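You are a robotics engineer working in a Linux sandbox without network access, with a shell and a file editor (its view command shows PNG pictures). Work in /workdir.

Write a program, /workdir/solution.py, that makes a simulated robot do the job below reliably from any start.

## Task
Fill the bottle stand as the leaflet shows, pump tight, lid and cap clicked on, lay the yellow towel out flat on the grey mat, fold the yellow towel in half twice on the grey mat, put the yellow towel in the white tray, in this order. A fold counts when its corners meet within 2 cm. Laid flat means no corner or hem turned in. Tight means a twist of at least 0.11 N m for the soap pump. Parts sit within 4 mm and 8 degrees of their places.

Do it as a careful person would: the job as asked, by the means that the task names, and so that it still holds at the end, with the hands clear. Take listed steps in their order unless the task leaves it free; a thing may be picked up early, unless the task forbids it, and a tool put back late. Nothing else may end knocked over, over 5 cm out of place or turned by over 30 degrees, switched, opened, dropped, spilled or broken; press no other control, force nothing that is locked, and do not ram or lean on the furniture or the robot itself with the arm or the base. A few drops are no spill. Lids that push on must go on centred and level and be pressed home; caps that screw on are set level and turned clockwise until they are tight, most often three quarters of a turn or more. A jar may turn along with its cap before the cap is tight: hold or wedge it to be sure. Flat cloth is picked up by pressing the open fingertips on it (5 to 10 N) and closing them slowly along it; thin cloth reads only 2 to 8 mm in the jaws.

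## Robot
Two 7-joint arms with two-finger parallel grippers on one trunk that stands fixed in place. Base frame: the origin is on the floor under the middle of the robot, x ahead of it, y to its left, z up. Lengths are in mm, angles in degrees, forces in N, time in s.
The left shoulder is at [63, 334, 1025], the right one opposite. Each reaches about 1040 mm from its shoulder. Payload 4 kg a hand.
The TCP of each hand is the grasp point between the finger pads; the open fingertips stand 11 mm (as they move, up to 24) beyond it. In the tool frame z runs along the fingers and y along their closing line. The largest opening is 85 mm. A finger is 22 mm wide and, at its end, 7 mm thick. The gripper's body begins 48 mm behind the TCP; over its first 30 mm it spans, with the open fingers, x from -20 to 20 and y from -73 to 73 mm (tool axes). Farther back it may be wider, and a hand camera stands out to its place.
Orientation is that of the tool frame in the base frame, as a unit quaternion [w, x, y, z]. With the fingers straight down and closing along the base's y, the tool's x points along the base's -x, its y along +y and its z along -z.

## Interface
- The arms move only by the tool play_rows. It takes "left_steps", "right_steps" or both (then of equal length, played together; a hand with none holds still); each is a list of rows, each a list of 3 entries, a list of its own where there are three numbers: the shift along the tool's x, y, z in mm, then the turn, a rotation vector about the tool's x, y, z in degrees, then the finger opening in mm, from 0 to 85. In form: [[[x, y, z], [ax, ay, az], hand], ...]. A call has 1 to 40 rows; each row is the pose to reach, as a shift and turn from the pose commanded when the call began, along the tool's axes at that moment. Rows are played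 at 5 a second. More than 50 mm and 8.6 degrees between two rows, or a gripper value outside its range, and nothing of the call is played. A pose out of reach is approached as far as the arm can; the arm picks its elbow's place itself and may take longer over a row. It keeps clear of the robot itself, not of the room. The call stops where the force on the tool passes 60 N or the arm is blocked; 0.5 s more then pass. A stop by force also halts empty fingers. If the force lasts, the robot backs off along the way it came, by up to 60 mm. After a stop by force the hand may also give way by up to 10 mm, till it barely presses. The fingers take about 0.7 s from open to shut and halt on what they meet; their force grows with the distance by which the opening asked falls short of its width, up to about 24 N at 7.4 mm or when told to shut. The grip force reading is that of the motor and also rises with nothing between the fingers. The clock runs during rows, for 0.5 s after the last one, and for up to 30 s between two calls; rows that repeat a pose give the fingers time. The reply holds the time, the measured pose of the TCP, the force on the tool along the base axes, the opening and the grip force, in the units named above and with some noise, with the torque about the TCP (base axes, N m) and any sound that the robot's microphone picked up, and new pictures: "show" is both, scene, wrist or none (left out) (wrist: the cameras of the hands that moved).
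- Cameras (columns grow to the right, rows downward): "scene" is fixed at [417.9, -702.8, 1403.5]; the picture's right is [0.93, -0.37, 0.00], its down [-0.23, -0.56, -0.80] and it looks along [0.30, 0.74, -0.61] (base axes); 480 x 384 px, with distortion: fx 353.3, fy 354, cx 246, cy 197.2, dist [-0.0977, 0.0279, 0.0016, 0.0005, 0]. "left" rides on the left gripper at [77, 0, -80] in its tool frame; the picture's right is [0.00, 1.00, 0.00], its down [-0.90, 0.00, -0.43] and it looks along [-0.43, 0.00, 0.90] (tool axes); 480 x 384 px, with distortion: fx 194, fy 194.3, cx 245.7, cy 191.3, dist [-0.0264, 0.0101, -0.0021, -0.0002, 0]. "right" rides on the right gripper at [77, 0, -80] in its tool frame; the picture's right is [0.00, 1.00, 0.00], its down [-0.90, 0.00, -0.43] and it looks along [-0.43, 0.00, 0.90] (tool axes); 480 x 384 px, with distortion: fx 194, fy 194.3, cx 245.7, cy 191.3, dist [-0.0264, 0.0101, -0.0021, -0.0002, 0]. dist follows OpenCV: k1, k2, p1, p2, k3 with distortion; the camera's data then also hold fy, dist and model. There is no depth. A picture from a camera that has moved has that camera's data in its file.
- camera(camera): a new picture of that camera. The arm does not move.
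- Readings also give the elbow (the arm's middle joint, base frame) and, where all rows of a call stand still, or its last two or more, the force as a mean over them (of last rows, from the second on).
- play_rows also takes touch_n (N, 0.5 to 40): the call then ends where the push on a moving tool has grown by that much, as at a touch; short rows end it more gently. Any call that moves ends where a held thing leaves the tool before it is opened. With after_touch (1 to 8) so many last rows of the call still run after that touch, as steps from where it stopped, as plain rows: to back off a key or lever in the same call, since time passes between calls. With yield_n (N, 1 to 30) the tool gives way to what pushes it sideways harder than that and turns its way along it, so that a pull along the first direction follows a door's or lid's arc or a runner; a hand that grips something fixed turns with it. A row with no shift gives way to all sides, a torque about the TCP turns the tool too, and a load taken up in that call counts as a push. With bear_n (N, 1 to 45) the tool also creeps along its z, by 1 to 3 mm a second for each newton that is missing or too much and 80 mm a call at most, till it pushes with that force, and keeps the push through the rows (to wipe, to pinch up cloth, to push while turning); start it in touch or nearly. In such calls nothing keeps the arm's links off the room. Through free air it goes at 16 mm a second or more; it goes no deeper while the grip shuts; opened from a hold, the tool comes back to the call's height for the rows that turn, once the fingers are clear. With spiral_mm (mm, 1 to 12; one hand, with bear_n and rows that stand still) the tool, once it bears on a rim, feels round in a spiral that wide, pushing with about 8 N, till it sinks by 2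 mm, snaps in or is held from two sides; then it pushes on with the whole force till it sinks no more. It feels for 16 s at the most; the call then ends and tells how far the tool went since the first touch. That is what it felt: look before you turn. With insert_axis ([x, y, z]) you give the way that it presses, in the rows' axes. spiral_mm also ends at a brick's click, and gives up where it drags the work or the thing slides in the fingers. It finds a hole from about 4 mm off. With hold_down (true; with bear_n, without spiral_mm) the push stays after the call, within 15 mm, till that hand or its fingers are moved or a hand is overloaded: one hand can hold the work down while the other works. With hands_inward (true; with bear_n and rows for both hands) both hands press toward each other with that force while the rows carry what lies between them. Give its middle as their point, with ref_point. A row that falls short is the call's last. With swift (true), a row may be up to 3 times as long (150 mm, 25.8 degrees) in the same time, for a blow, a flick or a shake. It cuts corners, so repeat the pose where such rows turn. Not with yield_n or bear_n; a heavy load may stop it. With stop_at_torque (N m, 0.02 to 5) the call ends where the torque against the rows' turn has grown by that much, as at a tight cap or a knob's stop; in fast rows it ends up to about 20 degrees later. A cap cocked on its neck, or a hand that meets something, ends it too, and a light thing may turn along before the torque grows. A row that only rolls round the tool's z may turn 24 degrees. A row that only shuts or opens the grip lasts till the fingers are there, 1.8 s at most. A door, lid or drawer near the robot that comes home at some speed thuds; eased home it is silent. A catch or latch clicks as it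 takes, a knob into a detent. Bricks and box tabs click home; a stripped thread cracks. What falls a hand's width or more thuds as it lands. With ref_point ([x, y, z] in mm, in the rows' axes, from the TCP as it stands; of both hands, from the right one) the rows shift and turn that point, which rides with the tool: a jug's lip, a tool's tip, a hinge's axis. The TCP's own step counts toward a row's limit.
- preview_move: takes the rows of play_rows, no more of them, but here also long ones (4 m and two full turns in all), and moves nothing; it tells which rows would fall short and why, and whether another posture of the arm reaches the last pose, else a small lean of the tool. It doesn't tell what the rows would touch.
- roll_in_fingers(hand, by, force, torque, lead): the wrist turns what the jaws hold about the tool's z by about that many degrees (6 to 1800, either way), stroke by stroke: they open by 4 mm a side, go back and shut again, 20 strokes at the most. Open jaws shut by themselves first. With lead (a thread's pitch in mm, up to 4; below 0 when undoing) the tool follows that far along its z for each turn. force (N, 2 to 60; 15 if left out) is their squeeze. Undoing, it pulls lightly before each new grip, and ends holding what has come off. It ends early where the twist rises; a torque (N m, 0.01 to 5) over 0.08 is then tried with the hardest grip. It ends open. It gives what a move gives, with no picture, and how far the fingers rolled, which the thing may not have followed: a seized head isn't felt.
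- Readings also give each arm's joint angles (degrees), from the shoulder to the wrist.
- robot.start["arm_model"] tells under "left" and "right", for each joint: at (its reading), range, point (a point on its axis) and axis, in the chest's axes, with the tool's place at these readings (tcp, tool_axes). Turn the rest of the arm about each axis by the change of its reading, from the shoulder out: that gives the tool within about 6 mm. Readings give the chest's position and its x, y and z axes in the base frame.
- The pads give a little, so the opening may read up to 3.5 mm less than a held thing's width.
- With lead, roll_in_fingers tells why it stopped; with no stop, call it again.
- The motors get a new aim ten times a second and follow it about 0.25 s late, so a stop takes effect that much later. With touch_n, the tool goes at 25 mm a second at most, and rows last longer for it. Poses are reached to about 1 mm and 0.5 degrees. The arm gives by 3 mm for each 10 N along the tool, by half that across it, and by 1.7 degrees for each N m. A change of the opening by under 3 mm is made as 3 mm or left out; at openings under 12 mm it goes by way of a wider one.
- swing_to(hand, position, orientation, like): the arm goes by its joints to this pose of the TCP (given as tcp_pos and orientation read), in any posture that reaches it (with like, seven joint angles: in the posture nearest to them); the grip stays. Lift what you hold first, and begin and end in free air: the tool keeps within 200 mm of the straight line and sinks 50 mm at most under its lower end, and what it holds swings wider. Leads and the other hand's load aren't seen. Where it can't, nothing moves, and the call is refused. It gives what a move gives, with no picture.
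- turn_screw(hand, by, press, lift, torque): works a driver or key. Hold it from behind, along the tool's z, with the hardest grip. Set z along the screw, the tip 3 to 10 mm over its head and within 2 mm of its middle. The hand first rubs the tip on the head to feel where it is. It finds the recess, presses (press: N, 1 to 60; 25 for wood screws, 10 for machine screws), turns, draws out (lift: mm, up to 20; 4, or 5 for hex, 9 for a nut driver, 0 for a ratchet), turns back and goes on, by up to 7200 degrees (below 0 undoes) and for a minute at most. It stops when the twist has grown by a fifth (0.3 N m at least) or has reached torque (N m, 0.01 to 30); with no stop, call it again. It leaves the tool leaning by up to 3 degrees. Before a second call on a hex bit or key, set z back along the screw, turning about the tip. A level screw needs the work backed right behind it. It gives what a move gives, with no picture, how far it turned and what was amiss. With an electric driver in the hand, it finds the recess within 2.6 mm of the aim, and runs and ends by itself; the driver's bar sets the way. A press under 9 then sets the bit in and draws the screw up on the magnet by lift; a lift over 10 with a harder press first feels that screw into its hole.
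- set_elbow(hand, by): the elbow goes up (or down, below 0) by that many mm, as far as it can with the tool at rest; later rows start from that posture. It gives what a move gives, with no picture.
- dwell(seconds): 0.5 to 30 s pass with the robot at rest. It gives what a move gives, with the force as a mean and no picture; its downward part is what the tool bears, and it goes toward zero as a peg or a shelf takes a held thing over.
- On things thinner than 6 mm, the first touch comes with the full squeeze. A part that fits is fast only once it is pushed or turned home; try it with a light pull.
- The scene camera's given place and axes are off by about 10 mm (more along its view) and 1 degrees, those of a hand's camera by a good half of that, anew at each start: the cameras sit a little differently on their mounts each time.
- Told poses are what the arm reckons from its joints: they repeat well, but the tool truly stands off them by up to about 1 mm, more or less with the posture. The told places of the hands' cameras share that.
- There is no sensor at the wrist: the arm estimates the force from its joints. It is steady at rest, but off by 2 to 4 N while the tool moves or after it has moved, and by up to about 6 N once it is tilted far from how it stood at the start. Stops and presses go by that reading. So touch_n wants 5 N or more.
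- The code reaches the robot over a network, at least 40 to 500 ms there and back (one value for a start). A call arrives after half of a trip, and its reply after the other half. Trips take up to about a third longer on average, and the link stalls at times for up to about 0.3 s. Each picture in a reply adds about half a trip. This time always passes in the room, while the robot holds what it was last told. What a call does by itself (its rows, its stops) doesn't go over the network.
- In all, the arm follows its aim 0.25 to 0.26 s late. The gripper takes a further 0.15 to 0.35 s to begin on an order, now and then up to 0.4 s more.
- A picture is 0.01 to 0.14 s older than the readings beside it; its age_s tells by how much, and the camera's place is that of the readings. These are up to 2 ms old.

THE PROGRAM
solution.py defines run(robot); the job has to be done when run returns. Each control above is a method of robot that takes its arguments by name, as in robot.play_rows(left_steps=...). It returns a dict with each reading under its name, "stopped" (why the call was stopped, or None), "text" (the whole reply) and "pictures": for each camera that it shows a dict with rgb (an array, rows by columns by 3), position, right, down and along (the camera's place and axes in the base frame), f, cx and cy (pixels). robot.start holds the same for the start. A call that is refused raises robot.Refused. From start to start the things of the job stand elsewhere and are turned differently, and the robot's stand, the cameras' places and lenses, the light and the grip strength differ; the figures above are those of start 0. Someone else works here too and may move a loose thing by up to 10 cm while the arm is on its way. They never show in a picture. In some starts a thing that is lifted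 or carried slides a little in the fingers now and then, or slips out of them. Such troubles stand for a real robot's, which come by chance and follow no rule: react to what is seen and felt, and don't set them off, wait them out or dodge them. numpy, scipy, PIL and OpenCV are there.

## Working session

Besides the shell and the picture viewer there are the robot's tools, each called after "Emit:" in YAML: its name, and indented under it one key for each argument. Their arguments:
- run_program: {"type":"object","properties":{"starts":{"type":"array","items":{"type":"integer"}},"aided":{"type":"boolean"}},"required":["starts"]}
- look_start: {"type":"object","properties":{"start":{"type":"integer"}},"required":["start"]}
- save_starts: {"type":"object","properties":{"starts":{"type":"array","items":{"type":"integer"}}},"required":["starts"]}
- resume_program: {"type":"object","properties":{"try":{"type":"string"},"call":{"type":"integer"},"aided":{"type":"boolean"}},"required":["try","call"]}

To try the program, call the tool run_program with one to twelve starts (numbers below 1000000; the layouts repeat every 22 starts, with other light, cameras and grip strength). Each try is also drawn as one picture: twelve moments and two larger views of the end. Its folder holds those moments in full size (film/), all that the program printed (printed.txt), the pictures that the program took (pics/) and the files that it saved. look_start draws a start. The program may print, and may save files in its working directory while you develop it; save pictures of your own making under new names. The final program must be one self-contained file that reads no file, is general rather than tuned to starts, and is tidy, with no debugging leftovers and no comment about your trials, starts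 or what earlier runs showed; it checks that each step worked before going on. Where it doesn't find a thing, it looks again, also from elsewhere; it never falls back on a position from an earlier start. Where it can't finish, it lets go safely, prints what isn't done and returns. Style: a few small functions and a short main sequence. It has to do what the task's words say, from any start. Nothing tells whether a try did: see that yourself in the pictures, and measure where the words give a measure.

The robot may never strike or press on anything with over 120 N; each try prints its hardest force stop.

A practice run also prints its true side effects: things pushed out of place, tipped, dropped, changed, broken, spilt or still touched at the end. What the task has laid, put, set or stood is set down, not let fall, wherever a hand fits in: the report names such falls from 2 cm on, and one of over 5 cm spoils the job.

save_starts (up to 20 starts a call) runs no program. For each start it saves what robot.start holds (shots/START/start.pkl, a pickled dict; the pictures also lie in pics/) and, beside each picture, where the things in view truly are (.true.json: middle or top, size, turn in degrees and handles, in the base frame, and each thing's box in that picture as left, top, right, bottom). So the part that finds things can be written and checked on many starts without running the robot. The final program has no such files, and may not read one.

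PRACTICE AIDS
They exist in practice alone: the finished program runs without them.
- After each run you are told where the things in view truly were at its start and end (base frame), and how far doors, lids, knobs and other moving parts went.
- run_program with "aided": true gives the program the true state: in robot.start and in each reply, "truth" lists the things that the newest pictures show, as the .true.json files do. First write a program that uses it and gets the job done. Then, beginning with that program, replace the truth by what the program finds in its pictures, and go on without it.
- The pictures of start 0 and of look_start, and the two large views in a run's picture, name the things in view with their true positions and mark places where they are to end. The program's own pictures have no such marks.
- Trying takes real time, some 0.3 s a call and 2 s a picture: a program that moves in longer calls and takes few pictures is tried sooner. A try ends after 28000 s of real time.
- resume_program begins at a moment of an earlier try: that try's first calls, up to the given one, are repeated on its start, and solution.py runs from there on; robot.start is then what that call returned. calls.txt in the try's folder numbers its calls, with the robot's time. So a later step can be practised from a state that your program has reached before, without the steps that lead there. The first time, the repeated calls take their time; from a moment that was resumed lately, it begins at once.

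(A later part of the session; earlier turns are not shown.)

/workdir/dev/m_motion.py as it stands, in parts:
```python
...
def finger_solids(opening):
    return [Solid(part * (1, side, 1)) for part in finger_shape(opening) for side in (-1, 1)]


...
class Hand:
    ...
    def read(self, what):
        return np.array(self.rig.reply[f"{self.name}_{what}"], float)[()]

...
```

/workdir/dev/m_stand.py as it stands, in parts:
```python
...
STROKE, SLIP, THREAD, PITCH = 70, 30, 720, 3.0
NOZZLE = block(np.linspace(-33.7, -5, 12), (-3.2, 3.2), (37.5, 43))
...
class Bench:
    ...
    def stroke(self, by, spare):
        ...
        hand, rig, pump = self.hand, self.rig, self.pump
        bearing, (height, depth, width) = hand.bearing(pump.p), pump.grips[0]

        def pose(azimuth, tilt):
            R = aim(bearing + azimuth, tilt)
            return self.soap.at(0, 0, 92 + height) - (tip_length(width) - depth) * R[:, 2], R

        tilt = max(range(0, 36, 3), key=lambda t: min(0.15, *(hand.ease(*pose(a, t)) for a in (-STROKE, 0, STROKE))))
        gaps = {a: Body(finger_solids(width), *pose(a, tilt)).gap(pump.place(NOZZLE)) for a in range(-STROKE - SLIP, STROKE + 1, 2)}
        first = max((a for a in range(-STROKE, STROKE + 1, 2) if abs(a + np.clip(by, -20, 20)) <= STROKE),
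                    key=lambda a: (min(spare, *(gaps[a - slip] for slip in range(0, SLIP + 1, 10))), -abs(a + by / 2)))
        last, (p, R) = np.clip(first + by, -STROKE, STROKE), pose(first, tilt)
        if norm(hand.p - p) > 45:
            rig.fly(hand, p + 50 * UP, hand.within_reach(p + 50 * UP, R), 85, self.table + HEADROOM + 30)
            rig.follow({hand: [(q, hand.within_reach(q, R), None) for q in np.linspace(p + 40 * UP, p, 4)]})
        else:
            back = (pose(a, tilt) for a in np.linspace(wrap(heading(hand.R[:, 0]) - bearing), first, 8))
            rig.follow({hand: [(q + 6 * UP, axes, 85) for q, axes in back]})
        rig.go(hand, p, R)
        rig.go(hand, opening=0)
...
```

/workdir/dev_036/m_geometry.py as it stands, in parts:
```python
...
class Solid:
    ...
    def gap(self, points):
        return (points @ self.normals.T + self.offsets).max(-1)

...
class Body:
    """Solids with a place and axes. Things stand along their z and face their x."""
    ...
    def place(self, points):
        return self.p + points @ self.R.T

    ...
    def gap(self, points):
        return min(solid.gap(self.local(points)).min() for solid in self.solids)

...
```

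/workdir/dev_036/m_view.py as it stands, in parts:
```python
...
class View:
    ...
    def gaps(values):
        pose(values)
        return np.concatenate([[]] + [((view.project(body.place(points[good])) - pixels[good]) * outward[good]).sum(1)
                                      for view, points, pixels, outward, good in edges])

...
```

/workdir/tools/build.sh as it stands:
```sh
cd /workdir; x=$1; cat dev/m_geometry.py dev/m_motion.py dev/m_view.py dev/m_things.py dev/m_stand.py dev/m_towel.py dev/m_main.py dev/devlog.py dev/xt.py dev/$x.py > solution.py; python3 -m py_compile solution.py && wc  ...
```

```bash
cd /workdir; python3 - <<'EOF'
p='dev/m_stand.py'; s=open(p).read()
old=s[s.index("        gaps = {a: Body(finger_solids(width)"):s.index("        last, (p, R) = np.clip(first + by")]
new='''        gaps = {a: min(spare, Body(finger_solids(width), *pose(a, tilt)).gap(pump.place(NOZZLE))) for a in range(-STROKE - SLIP, STROKE + 1, 2)}
        slips = range(0, SLIP + 1, 10) if abs(by) < 2 * STROKE + SLIP else [0]
        first = max((a for a in range(-STROKE, STROKE + 1, 2) if abs(a + np.clip(by, -20, 20)) <= STROKE),
                    key=lambda a: (gaps[a], min(gaps[a - slip] for slip in slips), -abs(a + by / 2)))
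'''
s=s.replace(old,new)
open(p,'w').write(s)
EOF
cat dev/m_towel.py | sed -n 1,372p
```

```text
# ---------------------------------------------------------------- the towel

HEM_EDGE, PLAIN_EDGE, SIDE = 292.0, 312.0, 302.0
AREA = HEM_EDGE * PLAIN_EDGE
PIXEL, MAP_REACH = 2.0, 640
YELLOW = colour((255, 300), (0.7, 9), (30, 999))
Corner = namedtuple("Corner", "p inward hem score")
Edge = namedtuple("Edge", "ends inward score slack")
Pinch = namedtuple("Pinch", "point axes opening sweep thick most")
ONE_LAYER = 4.6
OVERLAY = np.array([(0, 6), (14.5, 5.5)])
K = dict(x2=-8.5, y2=4, rise3=60, pu=17, pv=70, arrive=0.8)


def reddish(rgb):
    return rgb[..., 0] > 135


def crossing(p, way, other, other_way):
    """Where two lines meet."""
    return p + way * np.linalg.lstsq(np.c_[way, -other_way], other - p, rcond=None)[0][0]


class Cloth:
    """The towel's outline as the views show it on a map, and the corners and edges on it."""

    def __init__(self, views, plane, tray):
        self.plane, grid = plane, plane.grid(MAP_REACH, PIXEL)
        yellow, bright = (np.fmin.reduce([view.votes(grid, test) for view in views]) for test in (YELLOW, reddish))
        self.yellow, unseen = ndimage.binary_opening(yellow > 0), np.isnan(yellow)
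        hems = (bright > 0) & (ndimage.distance_transform_edt(~self.yellow) < 8.5) & (abs(tray.local(grid)[..., :2]).max(-1) > 128)
        cloth = cv2.morphologyEx((self.yellow | hems).astype(np.uint8), cv2.MORPH_CLOSE, cv2.getStructuringElement(cv2.MORPH_ELLIPSE, (11, 11)))
        ring = max(cv2.findContours(cloth, cv2.RETR_EXTERNAL, cv2.CHAIN_APPROX_NONE)[0], key=cv2.contourArea, default=None)
        self.area = 0.0 if ring is None else cv2.contourArea(ring) * PIXEL ** 2
        self.whole, self.corners = False, []
        if self.area > 3000:
            columns, rows = ring[:, 0].T
            self.whole = ndimage.binary_dilation(unseen, iterations=2)[rows, columns].mean() < 0.02
            points = grid[np.r_[rows, rows[0]], np.r_[columns, columns[0]]]
            run = np.r_[0, np.cumsum(norm(np.diff(points, axis=0)))]
            self.ring = np.stack([np.interp(np.arange(0, run[-1], PIXEL), run, c) for c in points.T], -1)
            self.middle = grid[cv2.drawContours(np.zeros_like(cloth), [ring], 0, 1, -1) > 0].mean(0)
            self.corners = sorted(self.find_corners(), key=lambda corner: -corner.score)

    def cells(self, points):
        return tuple(np.clip((self.plane.local(points)[..., :2] + MAP_REACH) / PIXEL, 0, len(self.yellow) - 1).round().astype(int).T)

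    def find_corners(self):
        """Bends of the outline; the towel's own corners are square and sharp, with the white hem along one arm."""
        ring = self.ring
        back, ahead = (unit(np.roll(ring, shift, 0) - ring) for shift in (15, -15))
        bend = np.where(np.cross(ahead, back)[:, 2] > 0, (back * ahead).sum(1), -1)
        for k in np.nonzero((bend > -0.7) & (bend == ndimage.maximum_filter1d(bend, 25, mode="wrap")))[0]:
            arms = [ring[(k + side * np.arange(4, 26)) % len(ring)] for side in (1, -1)]
            ways = [unit(arm[11:].mean(0) - arm[:11].mean(0)) for arm in arms]
            p = crossing(arms[0].mean(0), ways[0], arms[1].mean(0), ways[1])
            white = [1 - min(self.yellow[self.cells(arm[6:] + depth * side * cross(UP, way))].mean() for depth in (5, 9, 12))
                     for arm, way, side in zip(arms, ways, (1, -1))]
            score = 1 - abs(angle_between(*ways) - 90) / 45 - norm(p - ring[k]) / 30 - 0.5 * (1 - abs(white[0] - white[1]))
            yield Corner(p if norm(p - ring[k]) < 12 else ring[k], unit(back[k] + ahead[k]), ways[np.argmax(white)], score)

    def edges(self):
        """Straight stretches of the outline; the towel's own edges run along its stripes or square to them."""
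        ring, smooth = self.ring, ndimage.gaussian_filter(self.yellow.astype(np.float32), 1.5)
        slope = (ndimage.sobel(smooth, 0) + 1j * ndimage.sobel(smooth, 1)) * np.exp(1j * np.radians(heading(self.plane.R[:, 0])))
        bends = [norm(ring[:, :2] - p).argmin() for p in cv2.approxPolyDP(ring[:, None, :2].astype(np.float32), 5, True)[:, 0]]
        edges = []
        for first, last in product(bends, repeat=2):
            piece = np.roll(ring, -first, 0)[:(last - first) % len(ring) + 1]
            inward = cross(UP, level(piece[-1] - piece[0]))
            if 175 < norm(piece[-1] - piece[0]) < 340 and abs((piece - piece[0]) @ inward).max() < 17:
                stripes = slope[self.cells(piece[8:-8] + np.arange(9, 26, 2)[:, None, None] * inward)] * np.exp(-1j * np.radians(heading(inward)))
                square = (abs(stripes) ** 2 * np.cos(4 * np.angle(stripes))).sum() / ((abs(stripes) ** 2).sum() + 10)
                corners = [next((corner for corner in self.corners if norm(corner.p - p) < 18), Corner(p, 0, 0, 0)) for p in piece[[0, -1]]]
                ends = np.array([corner.p for corner in corners])
                length, doubtful = norm(ends[1] - ends[0]), sum(corner.score < 0.3 for corner in corners)
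                score = min(1, length / SIDE) + 0.6 * (square - 1) + 0.3 * sum(max(0, corner.score) for corner in corners)
                if score > 0.35:
                    edges.append(Edge(ends, inward, score - 0.7 * doubtful, 45 if doubtful else self.length(*corners) - length))
        return [edge for edge in edges if not any(other.score > edge.score and other.inward @ edge.inward > 0.9 for other in edges)]

    def length(self, first, second):
        """The length that the towel's edge has between two of its corners."""
        way = unit(second.p - first.p)
        return HEM_EDGE if abs(first.hem @ way) + abs(second.hem @ way) > 1 else PLAIN_EDGE

    def bounds(self, quad):
        """The four corners of the outline, whose sides should run about as those of the given ones do."""
        quad, lines = quad + self.middle - quad.mean(0), []
        for k in range(4):
            side = frame((quad[k - 1] + quad[k]) / 2, heading(quad[k] - quad[k - 1]))
            along, across, _ = side.local(self.ring).T
            near = (abs(along) < 0.4 * norm(quad[k] - quad[k - 1])) & (abs(across) < 50)
            slope, offset = np.polyfit(along[near], across[near], 1) if near.sum() > 10 else (0, 0)
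            lines.append((side.at(0, offset), side.R @ (1, slope, 0)))
        return np.array([crossing(*lines[k], *lines[(k + 1) % 4]) for k in range(4)])

    def sides(self):
        """The four corners in turn and what each side lacks of its length, if the towel shows four and nearly all its area."""
        corners = sorted(self.corners[:4], key=lambda corner: heading(corner.p - self.middle))
        if len(corners) < 4 or min(corner.score for corner in corners) < 0.2 or self.area < 0.95 * AREA:
            return None, None
        short = [self.length(corners[k - 1], corners[k]) - norm(corners[k].p - corners[k - 1].p) for k in range(4)]
        log('FLAT', np.array(short), norm(corners[0].p - corners[2].p) - norm(corners[1].p - corners[3].p), self.area / AREA)
        return np.array([corner.p for corner in corners]), np.array(short)


def layer_corners(view, corner, first, second):
    """The top layer's corner in a close view, and the corners of lower layers that peep out; the two ways run inward along its edges."""
    steps = np.arange(-40.0, 76.0, 0.7)
    grid = corner + steps[:, None, None] * first + steps[:, None] * second
    red, green, blue = np.moveaxis(np.log(view.colours(grid) + 4), -1, 0)
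    warm = ndimage.gaussian_filter(green - blue, 1)
    parts = ndimage.label(ndimage.binary_opening(warm > max(np.percentile(warm[warm < 0.1], 50) + 0.045, 0.08), np.ones((3, 3))))[0]
    cloth = parts == np.bincount(parts[parts > 0]).argmax()
    shade = red + 0.055 * np.minimum(red - blue, 1.4) - 0.5 * ~cloth

    def edge(shade, start):
        """The first darkening on the way out, on lines from the start on: its place and slope."""
        smooth = ndimage.gaussian_filter(shade, (0.8, 2.5))
        drop = np.roll(smooth, -3, 0) - np.roll(smooth, 2, 0)
        lines = np.nonzero((steps > start + 4) & (steps < start + 26))[0]
        peaks = (drop > 0.1) & (drop >= ndimage.maximum_filter1d(drop, 5, 0)) & (steps[:, None] < 50)
        places = steps[len(steps) - 1 - peaks[::-1, lines].argmax(0)]
        slope = np.clip(stats.theilslopes(places, steps[lines])[0], -0.25, 0.25)
        return np.median(places - slope * (steps[lines] - start)), slope

    u = 30
    for _ in range(3):
        v, side_slope = edge(shade.T, u)
        u, front_slope = edge(shade, v)
    du, dv = steps[:, None] - u, steps - v
    lower = []
    for out, along in ((front_slope * dv - du, dv), (side_slope * du - dv, du)):
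        strip = ndimage.binary_opening(cloth & (out > 1.5), np.ones((4, 4))) & (along < 34)
        if strip.any():
            lower.append(grid[strip][(du + dv)[strip].argmin()])
    return corner + (u + 2) * first + (v + 1.3) * second, sorted(lower, key=lambda p: p @ (first + second))


def tips_at(point, R, opening=0):
    """The place of the TCP that has the fingertips astride a point, their lowest edge at its height."""
    return point - tip_length(opening) * R[:, 2] + (9 * abs(R[2, 0]) + abs(R[2, 1]) * opening / 2) * UP


def slant_for(opening, thick, most):
    """The slant that has the outer finger on the mat while the inner one is on cloth so thick."""
    return min(most, np.degrees(np.arcsin(thick / (opening + 7))))


def pinch_at(hand, point, azimuth, opening=44, sweep=0 * UP, thick=0, most=0):
    """A pinch with the camera toward the azimuth that leans that way as little as the arm's reach allows."""
    for tilt in sorted(range(-40, 57, 4), key=abs):
        R = lean(heading(sweep), slant_for(opening, thick, most)) @ aim(azimuth, tilt)
        if min(hand.ease(tips_at(point + rise * UP, R), R, 38) for rise in (0, 30)) > 0.2:
            break
    return Pinch(point + 9 * np.clip(8 * R[2, 0], -1, 1) * at_height(R[:, 0], 0), R, opening, sweep, thick, most)


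def pinch_across(hand, point, inward, side, opening=44, thick=0, most=0):
    """A pinch in which the inner finger pins the cloth at the point while the outer one sweeps its edge up against it."""
    return pinch_at(hand, point - opening / 2 * inward, heading(inward) + side, opening, opening / 2 * inward, thick, most)


def held_way(hand, steps):
    """Poses of the tool that take pinched cloth through points, each with about the given axes."""
    return [(tips_at(point, R), R) for point, R in ((point, hand.within_reach(point + 30 * UP, axes)) for point, axes in steps)]


def arc(start, end, apex):
    """Points on the way of an edge that is folded over."""
    return [start + (end - start) * share + rise * apex * UP
            for share, rise in ((0.1, 0.5), (0.35, 1), (0.6, 1), (0.88, 0.5), (1, 0))]


def halved(quad):
    """The corners that bound a cloth once its first two are laid on the other two; those come first."""
    a, b, c, d = quad
    return np.array([d, c, (b + c) / 2, (a + d) / 2])


def free_edge(half):
    """The edge between the first two corners that bound the halved towel."""
    ends = half[:2] if cross(half[1] - half[0], half[3] - half[0])[2] > 0 else half[1::-1]
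    return Edge(ends, cross(UP, level(ends[1] - ends[0])), 3, 0)


def descent(end, way, length, drag):
    """Points on the way of hanging cloth that is laid down backward and drawn taut."""
    return [end + (length * ahead + drag * rest) * way + (length * rise + 7) * UP for ahead, rest, rise in (
        (1, 1, 1.07), (0.7, 0.8, 0.87), (0.4, 0.55, 0.66), (0.16, 0.35, 0.38), (0.03, 0.25, 0.14), (0, 0, 0.03), (0, 0, 0))]


def hung_way(hand, pinch, down, twist):
    """Poses of the tool that lift pinched cloth clear, turn it and lay it down along a descent."""
    start, azimuth = pinch.point + pinch.sweep, heading(pinch.axes[:, 0])
    steps = [(start + (down[0] - start) * (share, share, share ** 0.6), share) for share in (0.15, 0.4, 0.7, 1)] + [(p, 1) for p in down]
    return held_way(hand, [(p, aim(azimuth + share * twist)) for p, share in steps])


def trailed(start, way, end, last_way):
    """Points on a curve that sets out one way and arrives another, each with the turn of a cloth that trails behind."""
    span, tail, course = norm(end - start), start - 60 * way, []
    for share in np.linspace(0, 1, 15)[1:]:
        p = sum(weight * share ** k * (1 - share) ** (3 - k) * q for k, (weight, q) in enumerate(
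            zip((1, 3, 3, 1), (start, start + 0.25 * span * way, end - 0.55 * span * last_way, end))))
        tail = p - 60 * level(p - tail)
        course.append((p, wrap(heading(p - tail) - heading(way))))
    return course


class Laundry:
    """The towel and its tray. A plan is {hand: (pinch, way)}."""

    def __init__(self, rig, mat, things):
        self.rig, self.mat, self.top = rig, mat, mat.p[2]
        self.side = np.sign(mat.local(things[0].p)[1])
        self.spot = frame(mat.p + 18 * level(rig.other(rig.nearest(mat.p)).shoulder - mat.p), heading(mat.R[:, 0]))
        self.where = mat.at(150, -260 * self.side)
        self.tray = Thing("white tray", [(block((-115, 115), (-115, 115), (21, 25)), WHITE)], sides=4)
        self.walls = Body([Solid(block((111, 115), (-115, 115), (0, 25)) @ turn(a * UP)) for a in range(0, 360, 90)])
        self.obstacles = [*things, self.walls, leaflet(mat.at(200, 205 * self.side), mat.R)]
        for hand in rig.hands:
            outward = np.sign(hand.shoulder[1]) * max(35, np.sign(hand.shoulder[1]) * hand.bearing(mat.p) + 25)
            hand.rest = hand.shoulder + 400 * toward(outward) + 10 * UP, aim(outward, 10)
        self.half, self.quarter, self.cloth, self.latest = None, None, None, []
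        self.aims = np.array([(-4.5, 14), (18.5, 8)])
        self.find_tray()

    def stow(self, *hands):
        for hand in hands:
            if norm(hand.p - hand.rest[0]) > 20:
                self.rig.fly(hand, *hand.rest, 85, self.top + 190)

    def views(self, target, above=330):
        hand = self.rig.nearest(target)
        self.stow(self.rig.other(hand))
        self.latest = [look(hand, target, hand.bearing(target) + side, 70, above, self.top + HEADROOM) for side in (-30, 30)]
        return self.latest

    def see(self, height=3, above=330):
        """The towel, from where it was last, else from other places."""
        places = [self.mat.at(0, 0), self.mat.at(100, -330 * self.side), self.mat.at(-100, -350 * self.side), self.mat.at(200, 0)]
        for place in places + places:
            self.cloth = Cloth(self.views(self.where, above), frame(self.mat.p + height * UP, heading(self.mat.R[:, 0])), self.tray)
            self.where, above = at_height(self.cloth.middle, self.top) if self.cloth.area > 3000 else place, 360
            if self.cloth.whole:
                report_seen(self, self.cloth)
                return self.cloth
        raise Trouble("the towel is not to be seen")

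    def find_tray(self):
        """Makes sure of the tray in the latest views, or else looks for it."""
        tray, spread = self.tray, [10, 10, 0.01, 0.01, 0.01, 5]
        if tray.p is None or fit(tray, self.latest, spread, reaches=(6, 3, 2))[0] < 0.5:
            for target in self.mat.at(np.array([-80, 80, -80]), np.array([-350, -420, -520]) * self.side):
                rests = [(R, self.top - MAT_THICKNESS) for R, _ in tray.rests(0)]
                if find(tray, self.views(target), frame(target, 0).grid(400, 6.0), rests, [], spread, (10, 4, 2)) > 0.3:
                    break
            else:
                raise Trouble("the white tray is not to be seen")
        self.walls.p, self.walls.R = tray.p, tray.R
        report_tray(self)

    def close_view(self, hand, point):
        return look(hand, point, hand.bearing(point), 15, 200, self.top + 105)

    def close_corner(self, hand, corner):
        """A corner of the outline as a close view shows it."""
        cloth = Cloth([self.close_view(hand, corner)], frame(self.mat.p + 3 * UP, heading(self.mat.R[:, 0])), self.tray)
        if cloth.area < 3000 or norm(cloth.ring - corner).min() > 30:
            raise Trouble("the towel has moved")
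        return min((found.p for found in cloth.corners if norm(found.p - corner) < 20), key=lambda p: norm(p - corner), default=corner)

    def layers(self, quad, k, height):
        """The top layer's corner and those that peep out below it, at the first or second corner that bounds the folded towel."""
        hand = self.rig.nearest(quad[k])
        self.stow(self.rig.other(hand))
        return layer_corners(self.close_view(hand, quad[k]), at_height(quad[k], self.top + height), level(quad[3 - k] - quad[k]), level(quad[1 - k] - quad[k]))

    # Handling

    def rate(self, plan, apart=True):
        """How well the arms can follow a plan: 1 is with ease, under 0 not at all."""
        poses = {hand: [(tips_at(at_height(pinch.point, self.top + 3), pinch.axes, pinch.opening), pinch.axes), *way] for hand, (pinch, way) in plan.items()}
        scores = [4 * hand.ease(p, R, 25) for hand in plan for p, R in poses[hand]]
        if min(scores) > 0:
            for hand, (pinch, _) in plan.items():
                swept = pinch.point + np.linspace(-0.5, 0.5, 9)[:, None] * pinch.opening * pinch.axes[:, 1]
                points = np.concatenate([swept, *(hand_points(p, R, 10 if k else pinch.opening) for k, (p, R) in enumerate(poses[hand]))])
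                scores += [(body.gap(points) - 4) / 20 for body in self.obstacles]
            for pair in zip(*(poses.get(hand, repeat(hand.rest)) for hand in self.rig.hands)) if apart else []:
                scores.append((cdist(*(hand.spine(*pose) for hand, pose in zip(self.rig.hands, pair))).min() - 120) / 60)
                scores += [(cdist(*(hand_points(*pose, 44) for pose in pair)).min() - 30) / 60] if norm(pair[0][0] - pair[1][0]) < 400 else []
        tilt = max(angle_between(R[:, 2], -UP) for hand in plan for _, R in (poses[hand][0], poses[hand][-1]))
        return min(scores) if min(scores) <= 0 else min(0.4, *scores) * (1 - tilt / 100)

    def slide_fingers(self, hand, pinch, start, end):
        """Rows that shut or open the fingers from one width to another about the inner one, the outer one keeping down on the mat."""
        inner = np.sign(pinch.sweep @ pinch.axes[:, 1])

        def tip(R, width):
            return inner * width / 2 * R[:, 1] + bool(pinch.thick) * tip_length(width) * R[:, 2]

        steps = int(abs(end - start) / 6 + 1) if pinch.thick else 4 if inner else 1
        widths = np.linspace(start, end, steps + 1)[1:] if pinch.thick or not inner else start * np.array([0.78, 0.56, 0.34, 0])
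        slants = [slant_for(width, pinch.thick, pinch.most) - np.degrees(np.arcsin(inner * hand.R[2, 1])) for width in widths]
        axes = [lean(heading(inner * hand.R[:, 1]), np.clip(slant, -8 * k, 8 * k)) @ hand.R for k, slant in enumerate(slants, 1)]
        rows = [(hand.p + tip(hand.R, start) - tip(R, width), R, width * (width > max(12, pinch.thick))) for R, width in zip(axes, widths)]
        return rows + rows[-1:] * (3 if inner else 1)

    def nip(self, pinches, force=8, height=3):
        """Presses the open fingers on the cloth, shuts them and lifts a little."""
        self.rig.follow({hand: [(tips_at(point + height * UP, R, opening), R, None)] for hand, (point, R, opening, *_) in pinches.items()}, step=15)
        for hand, pinch in pinches.items():
            rows = [(hand.p, hand.R, pinch.opening)] * int(3 + height / 5) + self.slide_fingers(hand, pinch, pinch.opening, pinch.thick)
            self.rig.play({hand: rows}, bear_n=force, insert_axis=(-UP @ hand.R).tolist())
            log('SHUT', (hand.p + tip_length(hand.read("width")) * hand.R[:, 2])[2] - self.top, np.degrees(np.arcsin(hand.R[2, 1])), hand.read("width"))
        self.rig.play({hand: [(hand.p + lift * UP, hand.R, 0) for lift in (8, 16, 16)] for hand in pinches})
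        log('PINCH', {hand.name: float(hand.read("width")) for hand in pinches})

    def pinch(self, plan, force=8, height=3):
        """Takes the hands to the cloth and pinches it; tells the least that one of them holds."""
        rig = self.rig
        self.stow(*(hand for hand in rig.hands if hand not in plan or len(plan) > 1 and norm(hand.p - plan[rig.other(hand)][0].point) < 350))
        for hand, ((point, R, opening, *_), _) in plan.items():
            rig.fly(hand, tips_at(point + 45 * UP, R, opening), R, opening, self.top + 170)
        self.nip({hand: pinch for hand, (pinch, _) in plan.items()}, force, height)
        return min(hand.read("width") for hand in plan)

    def grab(self, plan, most):
        """Pinches the cloth for a lift; a hand that holds too little or too much tries again with another opening or slant."""
        self.pinch(plan)
        for hand, (pinch, _) in plan.items():
            for _ in range(3):
                thin = hand.read("width") <= 2
                if not thin and hand.read("width") < most:
                    break
                if pinch.sweep.any():
                    slant = min(0, pinch.most + (2 if thin else -2))
                    pinch = pinch._replace(axes=lean(heading(pinch.sweep), slant - pinch.most) @ pinch.axes, most=slant, opening=pinch.opening + 6 * thin)
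                else:
                    pinch = pinch._replace(opening=max(28, pinch.opening + (9 if thin else -8)))
                self.rig.play({hand: [(hand.p - 8 * UP, hand.R, pinch.opening)] * 4})
                self.rig.go(hand, tips_at(pinch.point + 40 * UP, pinch.axes, pinch.opening), pinch.axes, step=15)
                self.nip({hand: pinch})
        if min(hand.read("width") for hand in plan) < 2:
            raise Trouble("the fingers missed the towel")

    def carry(self, ways):
        self.rig.follow({hand: [(p, R, 0) for p, R in way] for hand, way in ways.items()}, step=28)
        log('HELD', {hand.name: (float(hand.read("width")), hand.read("ft_force").tolist()) for hand in ways})
        if min(hand.read("width") for hand in ways) < 1.5:
            raise Trouble("the towel has slipped out of the fingers")

    def release(self, plan, opening, away=0 * UP):
        """Opens the fingers, low over the table, and draws them off the cloth; raised hands first go back."""
        if min(hand.p[2] for hand in plan) > self.top + 70:
            back = {hand: [(*way[0], None), (at_height(way[0][0], self.top + 60), None, None)] for hand, (_, way) in plan.items()}
            self.rig.play(self.rig.tracks(back, 28.0, 7.0))
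        self.rig.play({hand: [(hand.p + abs(hand.R[2, 1]) * opening / 2 * UP, hand.R, opening)] * 5 for hand in plan})
        if len(plan) > 1 and away.any():
            self.rig.play({hand: [(hand.p + share * 23 * away, hand.R, opening + share * 46) for share in (0.33, 0.67, 1, 1, 1, 1)] for hand in plan})
            return self.withdraw(plan, away, ((6, 20), (12, 45), (12, 70)))
        self.withdraw(plan, away)

    def withdraw(self, hands, away=0 * UP, steps=((15, 2), (35, 7), (45, 35), (45, 70))):
        ways = {hand: [hand.p + run * away + rise * UP for run, rise in steps] for hand in hands}
        self.rig.play(self.rig.tracks({hand: [(p, hand.within_reach(p, hand.R), None) for p in way] for hand, way in ways.items()}, 40.0, 7.0))
```

```bash
cd /workdir; cat dev/m_towel.py | sed -n 373,730p; cat dev/m_main.py
```

```text
    # Laying out

    def lay_plan(self, edge, way, hands, doubled):
        """Lifts the towel by both ends of an edge and lays it down so that it reaches out that way from the hands."""
        start, twist = frame(edge.ends.mean(0), heading(edge.inward)), wrap(heading(way) - heading(edge.inward))
        down = descent(self.spot.p - SIDE / 2 * way, way, SIDE - 30, 30)
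        steps = [(start.p + (down[0] - start.p) * (0.25, 0.25, 0.4), 0.2), (start.p + (down[0] - start.p) * (0.6, 0.6, 0.8), 0.6),
                 *((p, 1) for p in down)]

        @lru_cache(None)
        def part(number, side):
            hand, aside, azimuth = hands[number], start.local(edge.ends[number])[1], heading(edge.inward) + side
            across, sideways, along = abs(side) == 90, doubled and side % 180 == 0, -np.sign(aside) * start.R[:, 1]
            depth, inset = (34, 16) if across else (24, 40) if sideways else (26, 26)
            held = np.array([depth, aside - np.sign(aside) * inset, 0])
            if across:
                pinch = pinch_across(hand, start.place(held), edge.inward, side, most=-3 * doubled)
            elif sideways:
                pinch = pinch_across(hand, start.place(held), along, azimuth - heading(along), 50, most=-2.7)
            else:
                pinch = pinch_at(hand, start.place(held), azimuth)
            plan = {hand: (pinch, held_way(hand, [(p + turn(share * twist * UP) @ start.R @ held, aim(azimuth + share * twist)) for p, share in steps]))}
            return plan if self.rate(plan, False) > 0.03 else None

        cost = {90: 0.5 * doubled, -90: 0.5 * doubled + 0.1, -45: 1, 135: 1.1, 45: 2, -135: 2.1, 0: 2.6 * (not doubled), 180: 2.6 * (not doubled) + 0.1}
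        for sides in sorted(product(cost, repeat=2), key=lambda sides: cost[sides[0]] + cost[sides[1]]):
            parts = part(0, sides[0]), part(1, -sides[1])
            if all(parts) and self.rate({**parts[0], **parts[1]}) > 0.03:
                return {**parts[0], **parts[1]}
        return None

    def drag_plan(self, corner, hand, aside, deeper, peel):
        """Draws the towel by a corner across the mat, lifting it clear first where it lies in the way."""
        end, way = self.spot.at(-122, 122 * self.side), self.spot.R @ unit([1, -self.side, 0])
        point, twist = corner.p + (36 + deeper) * corner.inward, wrap(heading(way) - heading(corner.inward))
        pinch = pinch_across(hand, point + 14 * corner.inward, corner.inward, aside, 56) if peel else pinch_at(hand, point, hand.bearing(point) + aside, 48)
        if (point - end) @ way < 250 or abs(twist) > 80:
            return {hand: (pinch, hung_way(hand, pinch, descent(end, way, 390, 0), 0))}
        steps = [(point + 30 * UP, 0), (point + (end - point) * 0.4 + 105 * UP, 7), (end + 8 * way + 45 * UP, 11), (end - 8 * way + 25 * UP, 11), (end + 9 * UP, 11)]
        return {hand: (pinch, held_way(hand, [(p, aim(heading(pinch.axes[:, 0]) + turned)) for p, turned in steps]))}

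    def choices(self, cloth, known, peel):
        """Ways to open the towel out: their worth, the places that they take hold of, the slack between those, and how to plan them."""
        on_mat = abs(self.mat.local(cloth.middle)[:2]).max() < 230
        for edge, azimuth in product(known + cloth.edges() if on_mat else [], range(0, 360, 90)):
            way = self.spot.R @ toward(azimuth)
            twist, first = angle_between(way, edge.inward), cross(UP, unit(way + edge.inward))
            hands = sorted(self.rig.hands, key=lambda hand: -hand.shoulder @ first)
            if twist < 105:
                yield 1 + edge.score - twist / 600 + 0.1 * way @ self.spot.R[:, 0], edge.ends, edge.slack, partial(self.lay_plan, edge, way, hands, peel)
        for corner, hand, aside, deeper in product(cloth.corners, self.rig.hands, (0, 45, -45, 90, -90), (0, 12, 24, 36)):
            toward_mat = 0 if on_mat else 0.4 * corner.inward @ self.spot.R @ unit([1, -self.side, 0])
            worth = corner.score + toward_mat - abs(aside) / 600 - deeper / 150 - norm(corner.p - hand.shoulder) / 4000
            yield worth, [corner.p], 0, partial(self.drag_plan, corner, hand, aside, deeper, False)
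            if peel and abs(aside) == 90 and not deeper:
                yield worth + 0.4, [corner.p], 0, partial(self.drag_plan, corner, hand, aside, deeper, True)

    def lay(self, plan, slack):
        """Lifts the pinched edge, draws it taut, lets it stop swinging and lays the towel down."""
        self.carry({hand: way[:3] for hand, (_, way) in plan.items()})
        first, second = plan
        apart, slack = level(first.p - second.p), np.clip(slack + 3, 0, 45)
        taut = {hand: [(hand.p + side * slack / 2 * apart, None, 0)] + [(None, None, 0)] * 4 for hand, side in zip(plan, (1, -1))}
        stop = self.rig.play(self.rig.tracks(taut, 3.0, 7.0), touch_n=5)
        log('STRETCH', slack, bool(stop), [(hand.p - way[2][0]).round().tolist() for hand, (_, way) in plan.items()], [hand.read("ft_force").tolist() for hand in plan])
        self.carry({hand: [(p + ((hand.p - way[2][0]) @ apart) * apart, R) for p, R in way[3:]] for hand, (_, way) in plan.items()})

    def lift_flap(self, slant):
        """Takes the upper layers of the twice folded towel by their free edge and lays it out halved; tells if it had hold."""
        quarter, plans = self.cloth.bounds(self.quarter), []
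        inward = level(quarter[3] - quarter[0])
        for hand, side, azimuth in product(self.rig.hands, (90, -90), range(0, 360, 90)):
            way, pinch = self.spot.R @ toward(azimuth), pinch_across(hand, quarter[:2].mean(0) + 42 * inward, inward, side, 52, most=slant)
            twist = wrap(heading(way) - heading(inward))
            plan = {hand: (pinch, hung_way(hand, pinch, descent(self.spot.p - 115 * way, way, 265, 20), twist))}
            own = turn(twist * UP) @ level(quarter[0] - quarter[1])
            laid = np.array([self.spot.p + 75 * across * own + 150 * along * way for across, along in ((1, -1), (1, 1), (-1, 1), (-1, -1))])
            plans.append((self.rate(plan) - 0.1 * own @ self.spot.R[:, 0] - abs(twist) / 3000, plan, laid))
        worth, plan, laid = max(plans, key=itemgetter(0))
        log('PLAN unfold', worth, self.rate(plan), [h.name for h in plan], [c[:2].round().tolist() for c in laid[:2]])
        held = 0
        with suppress(Trouble):
            held = self.pinch(plan, 6, 16)
            if held > ONE_LAYER:
                self.half, self.quarter, self.where = laid, halved(laid[[1, 2, 3, 0]]), self.spot.p
                self.carry({hand: way for hand, (_, way) in plan.items()})
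        self.release(plan, 44)
        return held > ONE_LAYER

    def unfold(self):
        """Looks at the towel and undoes its second fold, if it has one."""
        slant = -3.5
        for _ in range(4):
            if self.see().area > 0.35 * AREA or self.quarter is None:
                return
            slant += -0.7 if self.lift_flap(slant) else 1.2
        self.see()

    def open_out(self, cloth, known, liked, spurned, peel):
        """Does the best of the moves that open the towel out; gives the places where the hands let go of it, if it worked, and took it."""
        def rank(choice):
            return sum(worth * (norm(p - q) < 60) for p in choice[1] for worth, places in ((0.3, spurned), (-0.5, liked)) for q in places) - choice[0]

        for worth, places, slack, make in sorted(self.choices(cloth, known, peel), key=rank):
            plan = make()
            if plan and self.rate(plan) > 0.03:
                break
        else:
            raise Trouble("no corner of the towel is within reach")
        log('PLAN', 'lay' if len(plan) > 1 else 'drag', worth, self.rate(plan), [p[:2].round().tolist() for p in places],
            [(h.name, round(heading(pinch.axes[:, 0])), bool(pinch.sweep.any()), way[-1][0].round().tolist()) for h, (pinch, way) in plan.items()])
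        ends = []
        try:
            self.grab(plan, ONE_LAYER if peel else 9)
            self.where = self.spot.p
            if len(plan) > 1:
                self.lay(plan, slack)
            else:
                self.carry({hand: way for hand, (_, way) in plan.items()})
            ends = [at_height(way[-1][0], self.top) for _, way in plan.values()]
        except Trouble as trouble:
            print(f"Trying again: {trouble}.")
            log('TROUBLE', trouble)
        self.release(plan, 44)
        return ends, list(places)

    def flatten(self):
        """Lays the towel out on the mat till all of it is seen to lie flat there, handy for folding; gives its corners."""
        self.unfold()
        spurned, ends, area, stuck = [], [], 0, False
        for attempt in range(24):
            cloth = self.see() if attempt else self.cloth
            doubled, liked = self.half is not None and 0.38 < cloth.area / AREA < 0.62, ()
            known, self.half, self.quarter = [free_edge(cloth.bounds(self.half))] if doubled else [], None, None
            quad, short = cloth.sides()
            if quad is not None:
                skew = norm(quad[0] - quad[2]) - norm(quad[1] - quad[3])
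                if short.max() < 13 + attempt / 2 and abs(skew) < 45 and abs(self.mat.local(quad)[:, :2]).max() < 193 + attempt:
                    ways = [np.roll(quad[::step], k, 0) for k, step in product(range(4), (1, -1))]
                    worth, quad = max(((self.first_fold(turned)[0], turned) for turned in ways), key=itemgetter(0))
                    if worth > -0.1 - 0.04 * attempt:
                        return quad
                    log('UNHANDY', worth)
                elif short.max() > 13 and area > 0.94 * cloth.area:
                    liked = quad[[short.argmax() - 1, short.argmax()]]
            if ends and cloth.area < area + 3000 and not doubled:
                spurned, stuck = spurned[-4:] + ends, stuck or cloth.area < 0.77 * AREA
            elif ends:
                spurned = []
            ends, places = self.open_out(cloth, known, liked, spurned, doubled or stuck and cloth.area < 0.77 * AREA)
            area, spurned = cloth.area * bool(ends), spurned if ends else spurned[-8:] + places + places
            if doubled and len(ends) > 1 and attempt < 3:
                self.half = np.array([*ends, *(p + 150 * level(self.spot.p - np.mean(ends, 0)) for p in ends[::-1])])
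        raise Trouble("the towel does not lie flat")

    # Folding

    def fold_plans(self, hand, start, end, depth, apex, opening, thick, first, slant):
        """Ways for a hand to pinch across the edge at the start and to lay that edge down at the end, the fingers turning with it."""
        way = level(end - start)
        for side in 90, -90:
            pinch = pinch_across(hand, start + depth * way, way, side, opening, thick, first)
            upright = aim(heading(way) + side, np.degrees(np.arcsin(pinch.axes[2, 0])))
            axes = [lean(heading(way), first - share * (first + slant)) @ upright for share in (0, 0.25, 0.6, 0.9, 1)]
            held = pinch.point + pinch.sweep
            yield pinch, held_way(hand, zip(arc(held, held + end - start - (2 * depth - slant / 8) * way, apex), axes))

    def first_fold(self, quad, offsets=(0 * UP, 0 * UP)):
        """The best plan that lays the first two corners on the other two, each off by its offset, and its worth."""
        a, b, c, d = quad
        inset, way = 16 * level(b - a), level(c + d - a - b)
        plans = [dict(zip(self.rig.hands, pair)) for pair in product(*(
            list(self.fold_plans(hand, start + side * inset, end + side * inset + offset + 14 * UP, 34, 90, 44, 0, 0, 0))
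            for hand, start, end, side, offset in zip(self.rig.hands, (a, b), (d, c), (1, -1), offsets)))]
        return max(((self.rate(plan) * (1.2 + 0.2 * way @ self.spot.R[:, 0]), plan) for plan in plans), key=itemgetter(0))

    def second_fold(self, half):
        """The best plan that lays the first corner of the halved towel on the second, and its worth."""
        a, b, c, d = half
        inset = 72 * level(c + d - a - b)
        plans = [(first + slant / 2, {hand: part}) for hand, first, slant in product(self.rig.hands, (30, 21, 13), (15, 0))
                 for part in self.fold_plans(hand, a + inset, b + inset + 22 * UP, 43, 100, 57, 8.5, first, slant)]
        return max(((self.rate(plan) * (slant / 38) ** 2 * (1 - abs(pinch.axes[2, 0])) ** 3, plan)
                    for slant, plan in plans for pinch, _ in plan.values()), key=itemgetter(0))

    def fold(self, plan, least, opening, height):
        hand, (pinch, _) = next(iter(plan.items()))
        log('PLAN fold', self.rate(plan), heading(pinch.sweep), [(h.name, round(heading(p.axes[:, 0])), round(angle_between(p.axes[:, 2], -UP)), p.most, round(angle_between(w[-1][1][:, 2], -UP))) for h, (p, w) in plan.items()])
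        try:
            if self.pinch(plan, 8, height) < least:
                raise Trouble("the fingers missed a layer of the towel")
            self.carry({hand: way for hand, (_, way) in plan.items()})
        finally:
            self.release(plan, opening, level(pinch.sweep) * (norm(hand.p - pinch.point) > 100))

    def fold_once(self):
        """Lays the towel out and folds it with both hands; gives the corners that should now bound it, the next to be moved first.

        The top layer is set off toward the other corner: it lies inside the second fold, where its way round is shorter.
        """
        quad = self.flatten()
        for k in 3, 2, 0, 1:
            hand = self.rig.hands[k in (1, 2)]
            quad[k] = self.close_corner(hand if hand.mount.any() else self.rig.other(hand), quad[k])
        order = max(([0, 1, 2, 3], [1, 0, 3, 2]), key=lambda order: self.second_fold(halved(quad)[order])[0])
        half = halved(quad)[order]
        offsets = self.aims.T @ np.array([level(half[0] - half[3]), level(half[1] - half[0])])
        report_before(self, self.aims)
        self.fold(self.first_fold(quad, offsets[order[:2]])[1], 2.7, 24, 3)
        self.half, self.where = half, half.mean(0)
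        return half

    def halves(self, half):
        """Looks at the halved towel: the corners that bound it, the lower layer's two, and how far the top layer's lie ahead and aside."""
        cloth = self.see(8)
        if not 0.45 < cloth.area / AREA < 0.6:
            raise Trouble("the towel does not lie halved")
        seen, axes = cloth.bounds(half), np.array([level(half[0] - half[3]), level(half[1] - half[0])])
        layers = [self.layers(seen, k, 10) for k in (0, 1)]
        lower = np.array([(lower or [corner + 5 * axes[0]])[0] for (_, lower), corner in zip(layers, half)])
        ahead, aside = ((np.array([top for top, _ in layers]) - lower) @ axes.T).T
        excess = 2 * (norm(seen[:2] - seen[:1:-1]) - norm(half[:2] - half[:1:-1]))
        return seen, lower, np.where((excess > 12) & (ahead > 0), np.maximum(ahead, excess), ahead), aside

    def halve(self):
        """Folds the towel once, and anew till its corners meet; gives the corners for the second fold and the two that it will cover."""
        for attempt in range(7):
            try:
                half = self.fold_once()
                seen, lower, ahead, aside = self.halves(half)
                report_half(self, half, seen, ahead, aside)
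                self.aims -= np.clip([ahead, aside] - OVERLAY, -8, 8) * [[0.25], [0.5]]
                if np.hypot(ahead, aside).max() < 19.5 and abs(ahead - OVERLAY[0]).max() < 13 + attempt and aside[0] > 6 - 2 * attempt:
                    axes = np.array([level(half[0] - half[3]), level(half[1] - half[0])])
                    goal = lower[1] + ((ahead[1] - ahead[0]) / 2 + K['y2'], aside.mean() + K['x2']) @ axes
                    return np.array([lower[0], goal, *seen[2:]]), [lower[1], lower[1] + (ahead[1], aside[1]) @ axes]
                raise Trouble("the corners of the first fold do not meet")
            except Trouble as trouble:
                print(f"Trying again: {trouble}.")
                log('TROUBLE', trouble)
        raise Trouble("the first fold does not come out right")

    def fold_twice(self):
        """Folds the towel once with both hands and again with one."""
        half, covered = self.halve()
        half[:, 2] = self.top + 8
        report_before(self, 0)
        self.fold(self.second_fold(half)[1], 6, 28, 6)
        self.half = None
        self.follow(halved(half[[0, 3, 2, 1]]))
        self.check_corners(23, covered)

    def follow(self, quarter):
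        """Finds the twice folded towel about where these corners should bound it; the first is its own."""
        self.quarter, self.where = quarter, at_height(quarter.mean(0), self.top)
        cloth = self.see(14, 280)
        if not 0.15 < cloth.area / AREA < 0.33:
            raise Trouble("the towel does not lie folded")
        self.quarter = cloth.bounds(quarter)

    def check_corners(self, limit, covered=()):
        top, lower = self.layers(self.quarter, 0, 16)
        corners = np.array([top, *lower, *covered])[:, :2]
        report_quarter(self, [top, *lower, *covered])
        if cdist(corners, corners).max() > limit:
            raise Trouble("the towel's corners do not meet")

    # Putting away

    def slide(self, goal, twist):
        """Presses on the folded towel and slides it to a place, turning it; where it can, the way round that eases the top layer outward."""
        quarter, plans = self.quarter, []
        middle, sense = at_height(quarter.mean(0), self.top + 10), np.sign(cross(quarter[0] - quarter[1], quarter[0] - quarter[3])[2])
        for hand, azimuth, angle in product(self.rig.hands, range(0, 360, 30), [a for a in twist + np.array([-360, 0, 360]) if abs(a) < 220]):
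            steps = [(middle + (at_height(goal, middle[2]) - middle) * min(1, 1.4 * share), aim(azimuth + angle * share ** 1.3))
                     for share in np.linspace(0, 1, 7)[1:]]
            way = [(tips_at(p, R, 70), R) for p, R in ((p, hand.within_reach(p + 40 * UP, R)) for p, R in steps)]
            plan = {hand: (pinch_at(hand, middle, azimuth, 70), way)}
            plans.append((self.rate(plan) - max(abs(R[2, 1]) for _, R in way) + 0.1 * sense * np.sign(angle), plan, angle))
        _, plan, angle = max(plans, key=itemgetter(0))
        (hand, (pinch, way)), = plan.items()
        log('PLAN slide', self.rate(plan), hand.name, round(heading(pinch.axes[:, 0])), round(angle_between(pinch.axes[:, 2], -UP)), round(angle), sense, [round(angle_between(R[:, 2], -UP)) for _, R in way])
        self.stow(self.rig.other(hand))
        self.rig.fly(hand, tips_at(pinch.point + 50 * UP, pinch.axes, 70), pinch.axes, 70, self.top + 170)
        self.rig.go(hand, tips_at(pinch.point + 8 * UP, pinch.axes, 70), step=15)
        self.rig.press(hand, 6)
        sunk = hand.p[2] - tips_at(pinch.point, pinch.axes, 70)[2]
        rows = self.rig.tracks({hand: [(p + sunk * UP, R, None) for p, R in way + way[-1:]]}, 20.0, 7.0)
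        self.rig.play(rows, bear_n=6, insert_axis=(-UP @ hand.R).tolist())
        self.withdraw(plan)
        self.follow(goal + (quarter - quarter.mean(0)) @ turn(twist * UP).T)

    def handle(self):
        """Where to take the folded towel: by the corner where all its layers join. Also the way to pull, and its angle from the first fold's side."""
        _, crease_end, heart, spine_end = self.quarter
        point = at_height(heart + K['pu'] * level(spine_end - heart) + K['pv'] * level(crease_end - heart), self.top + 7)
        pull = level(point - self.quarter.mean(0))
        return point, pull, wrap(heading(pull) - heading(heart - spine_end))

    def line_up(self):
        """Slides the folded towel to the side of the mat, its handle toward the tray; gives the way in which it is to arrive there."""
        for attempt in range(3):
            self.find_tray()
            _, pull, slant = self.handle()
            into = min((self.tray.R @ toward(azimuth) for azimuth in range(0, 360, 90)), key=lambda way: self.side * way @ self.mat.R[:, 1])
            run_up = crossing(at_height(self.tray.p, self.top), turn(slant / 2 * UP) @ into, self.mat.at(0, -70 * self.side), self.mat.R[:, 0])
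            goal, twist = self.mat.at(np.clip(self.mat.local(run_up)[0], -85, -20), -70 * self.side), wrap(heading(into) - heading(pull))
            if attempt == 2 or abs(twist) < 20 and norm((self.quarter.mean(0) - goal)[:2]) < 45:
                return turn(K['arrive'] * slant * UP) @ into
            self.slide(goal, twist)
            report_quarter(self, None)

    def lift_plans(self, arrival):
        """Plans that take the folded towel by its handle and trail it over the rim into the tray, each with its twist."""
        point, pull, _ = self.handle()
        end = at_height(self.tray.p + ((point - self.quarter.mean(0)) @ pull + 3) * arrival, self.top + 7)
        course = trailed(point, pull, end, arrival)
        for hand, side in product(self.rig.hands, (0, 180)):
            steps = [(p + min(K['rise3'], 15 + norm(p - point), 0.9 * norm(p - end)) * UP, aim(heading(pull) + side + twist)) for p, twist in course]
            yield {hand: (pinch_at(hand, point, heading(pull) + side, 85), held_way(hand, steps))}, course[-1][1]

    def put_away(self):
        """Lays the folded towel in the tray."""
        for _ in range(3):
            plan, twist = max(self.lift_plans(self.line_up()), key=lambda found: self.rate(found[0]))
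            (hand, (pinch, way)), = plan.items()
            log('PLAN tray', self.rate(plan), hand.name, round(heading(pinch.axes[:, 0])), round(angle_between(pinch.axes[:, 2], -UP)), round(twist), way[-1][0].round().tolist())
            if self.pinch(plan, 10, 10) > 3:
                break
            self.release(plan, 85)
            self.follow(self.quarter)
        else:
            raise Trouble("the fingers missed the folded towel")
        try:
            self.carry({hand: way})
            self.rig.press(hand, 6)
            self.rig.play({hand: [(hand.p, hand.R, 85)] * 7}, bear_n=6, insert_axis=(-UP @ hand.R).tolist())
            self.withdraw(plan)
        except Trouble:
            self.release(plan, 85)
            raise
        self.follow(self.tray.p + (self.quarter - self.quarter.mean(0)) @ turn(twist * UP).T)
        self.find_tray()
        if abs(self.tray.local(self.quarter)[:, :2]).max() > 113:
            raise Trouble("the towel does not lie inside the tray")

    def do_towel(self):
        """Folds the towel and puts it away, all over again where its corners are seen not to meet."""
        for limit in 20, 20.5, 21, 21, 22:
            try:
                self.fold_twice()
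                self.put_away()
                return self.check_corners(limit)
            except Trouble as trouble:
                print(f"Trying again: {trouble}.")
                log('TROUBLE', trouble); report_pass(self)
        raise Trouble("the towel does not get folded and into the tray")


# ---------------------------------------------------------------- the job

def get_ready(rig):
    """Finds the mat and calibrates the hands' cameras on it; gives the mat and the views taken."""
    for hand in rig.hands:
        rig.swing(hand, *hand.rest)
    mat, views = find_mat(rig), []
    for hand in reversed(rig.hands):
        if norm(hand.shoulder - mat.p) < 900:
            views += calibrate(hand, mat)
            rig.fly(hand, *hand.rest, 85, mat.p[2] + 190)
    return mat, views


def clear_hands(rig):
    """Takes both hands, open, up and back to their rests."""
    for hand in rig.hands:
        with suppress(Trouble):
            if norm(hand.p - hand.rest[0]) > 20:
                rig.go(hand, opening=85)
                rig.fly(hand, *hand.rest, 85, TABLE_GUESS + 200)


def do_job(rig):
    """Does the steps in their order; gives those that are not done."""
    mat, views = get_ready(rig)
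    bench, undone = Bench(rig, mat, views), []
    bench.survey()
    steps = [(f"the {part.name} is not in its place", partial(bench.bring, part)) for part in (bench.jar, bench.gargle, bench.soap)]
    steps += [("the soap pump is not tight", bench.tighten)]
    steps += [(f"the {part.name} is not clicked on", partial(bench.click, part)) for part in (bench.lid, bench.cap)]
    steps += [("the towel is not folded and in the tray", lambda: Laundry(rig, mat, bench.others()).do_towel())]
    for lack, step in steps:
        try:
            step()
        except Trouble as trouble:
            undone.append(f"{lack} ({trouble})")
            clear_hands(rig)
    return undone


def run(robot):
    rig = Rig(robot)
    try:
        undone = do_job(rig)
    except Trouble as trouble:
        undone = [f"no step was begun ({trouble})"]
    clear_hands(rig)
    print("Not done: " + "; ".join(undone) + "." if undone else "The job is done.")
```

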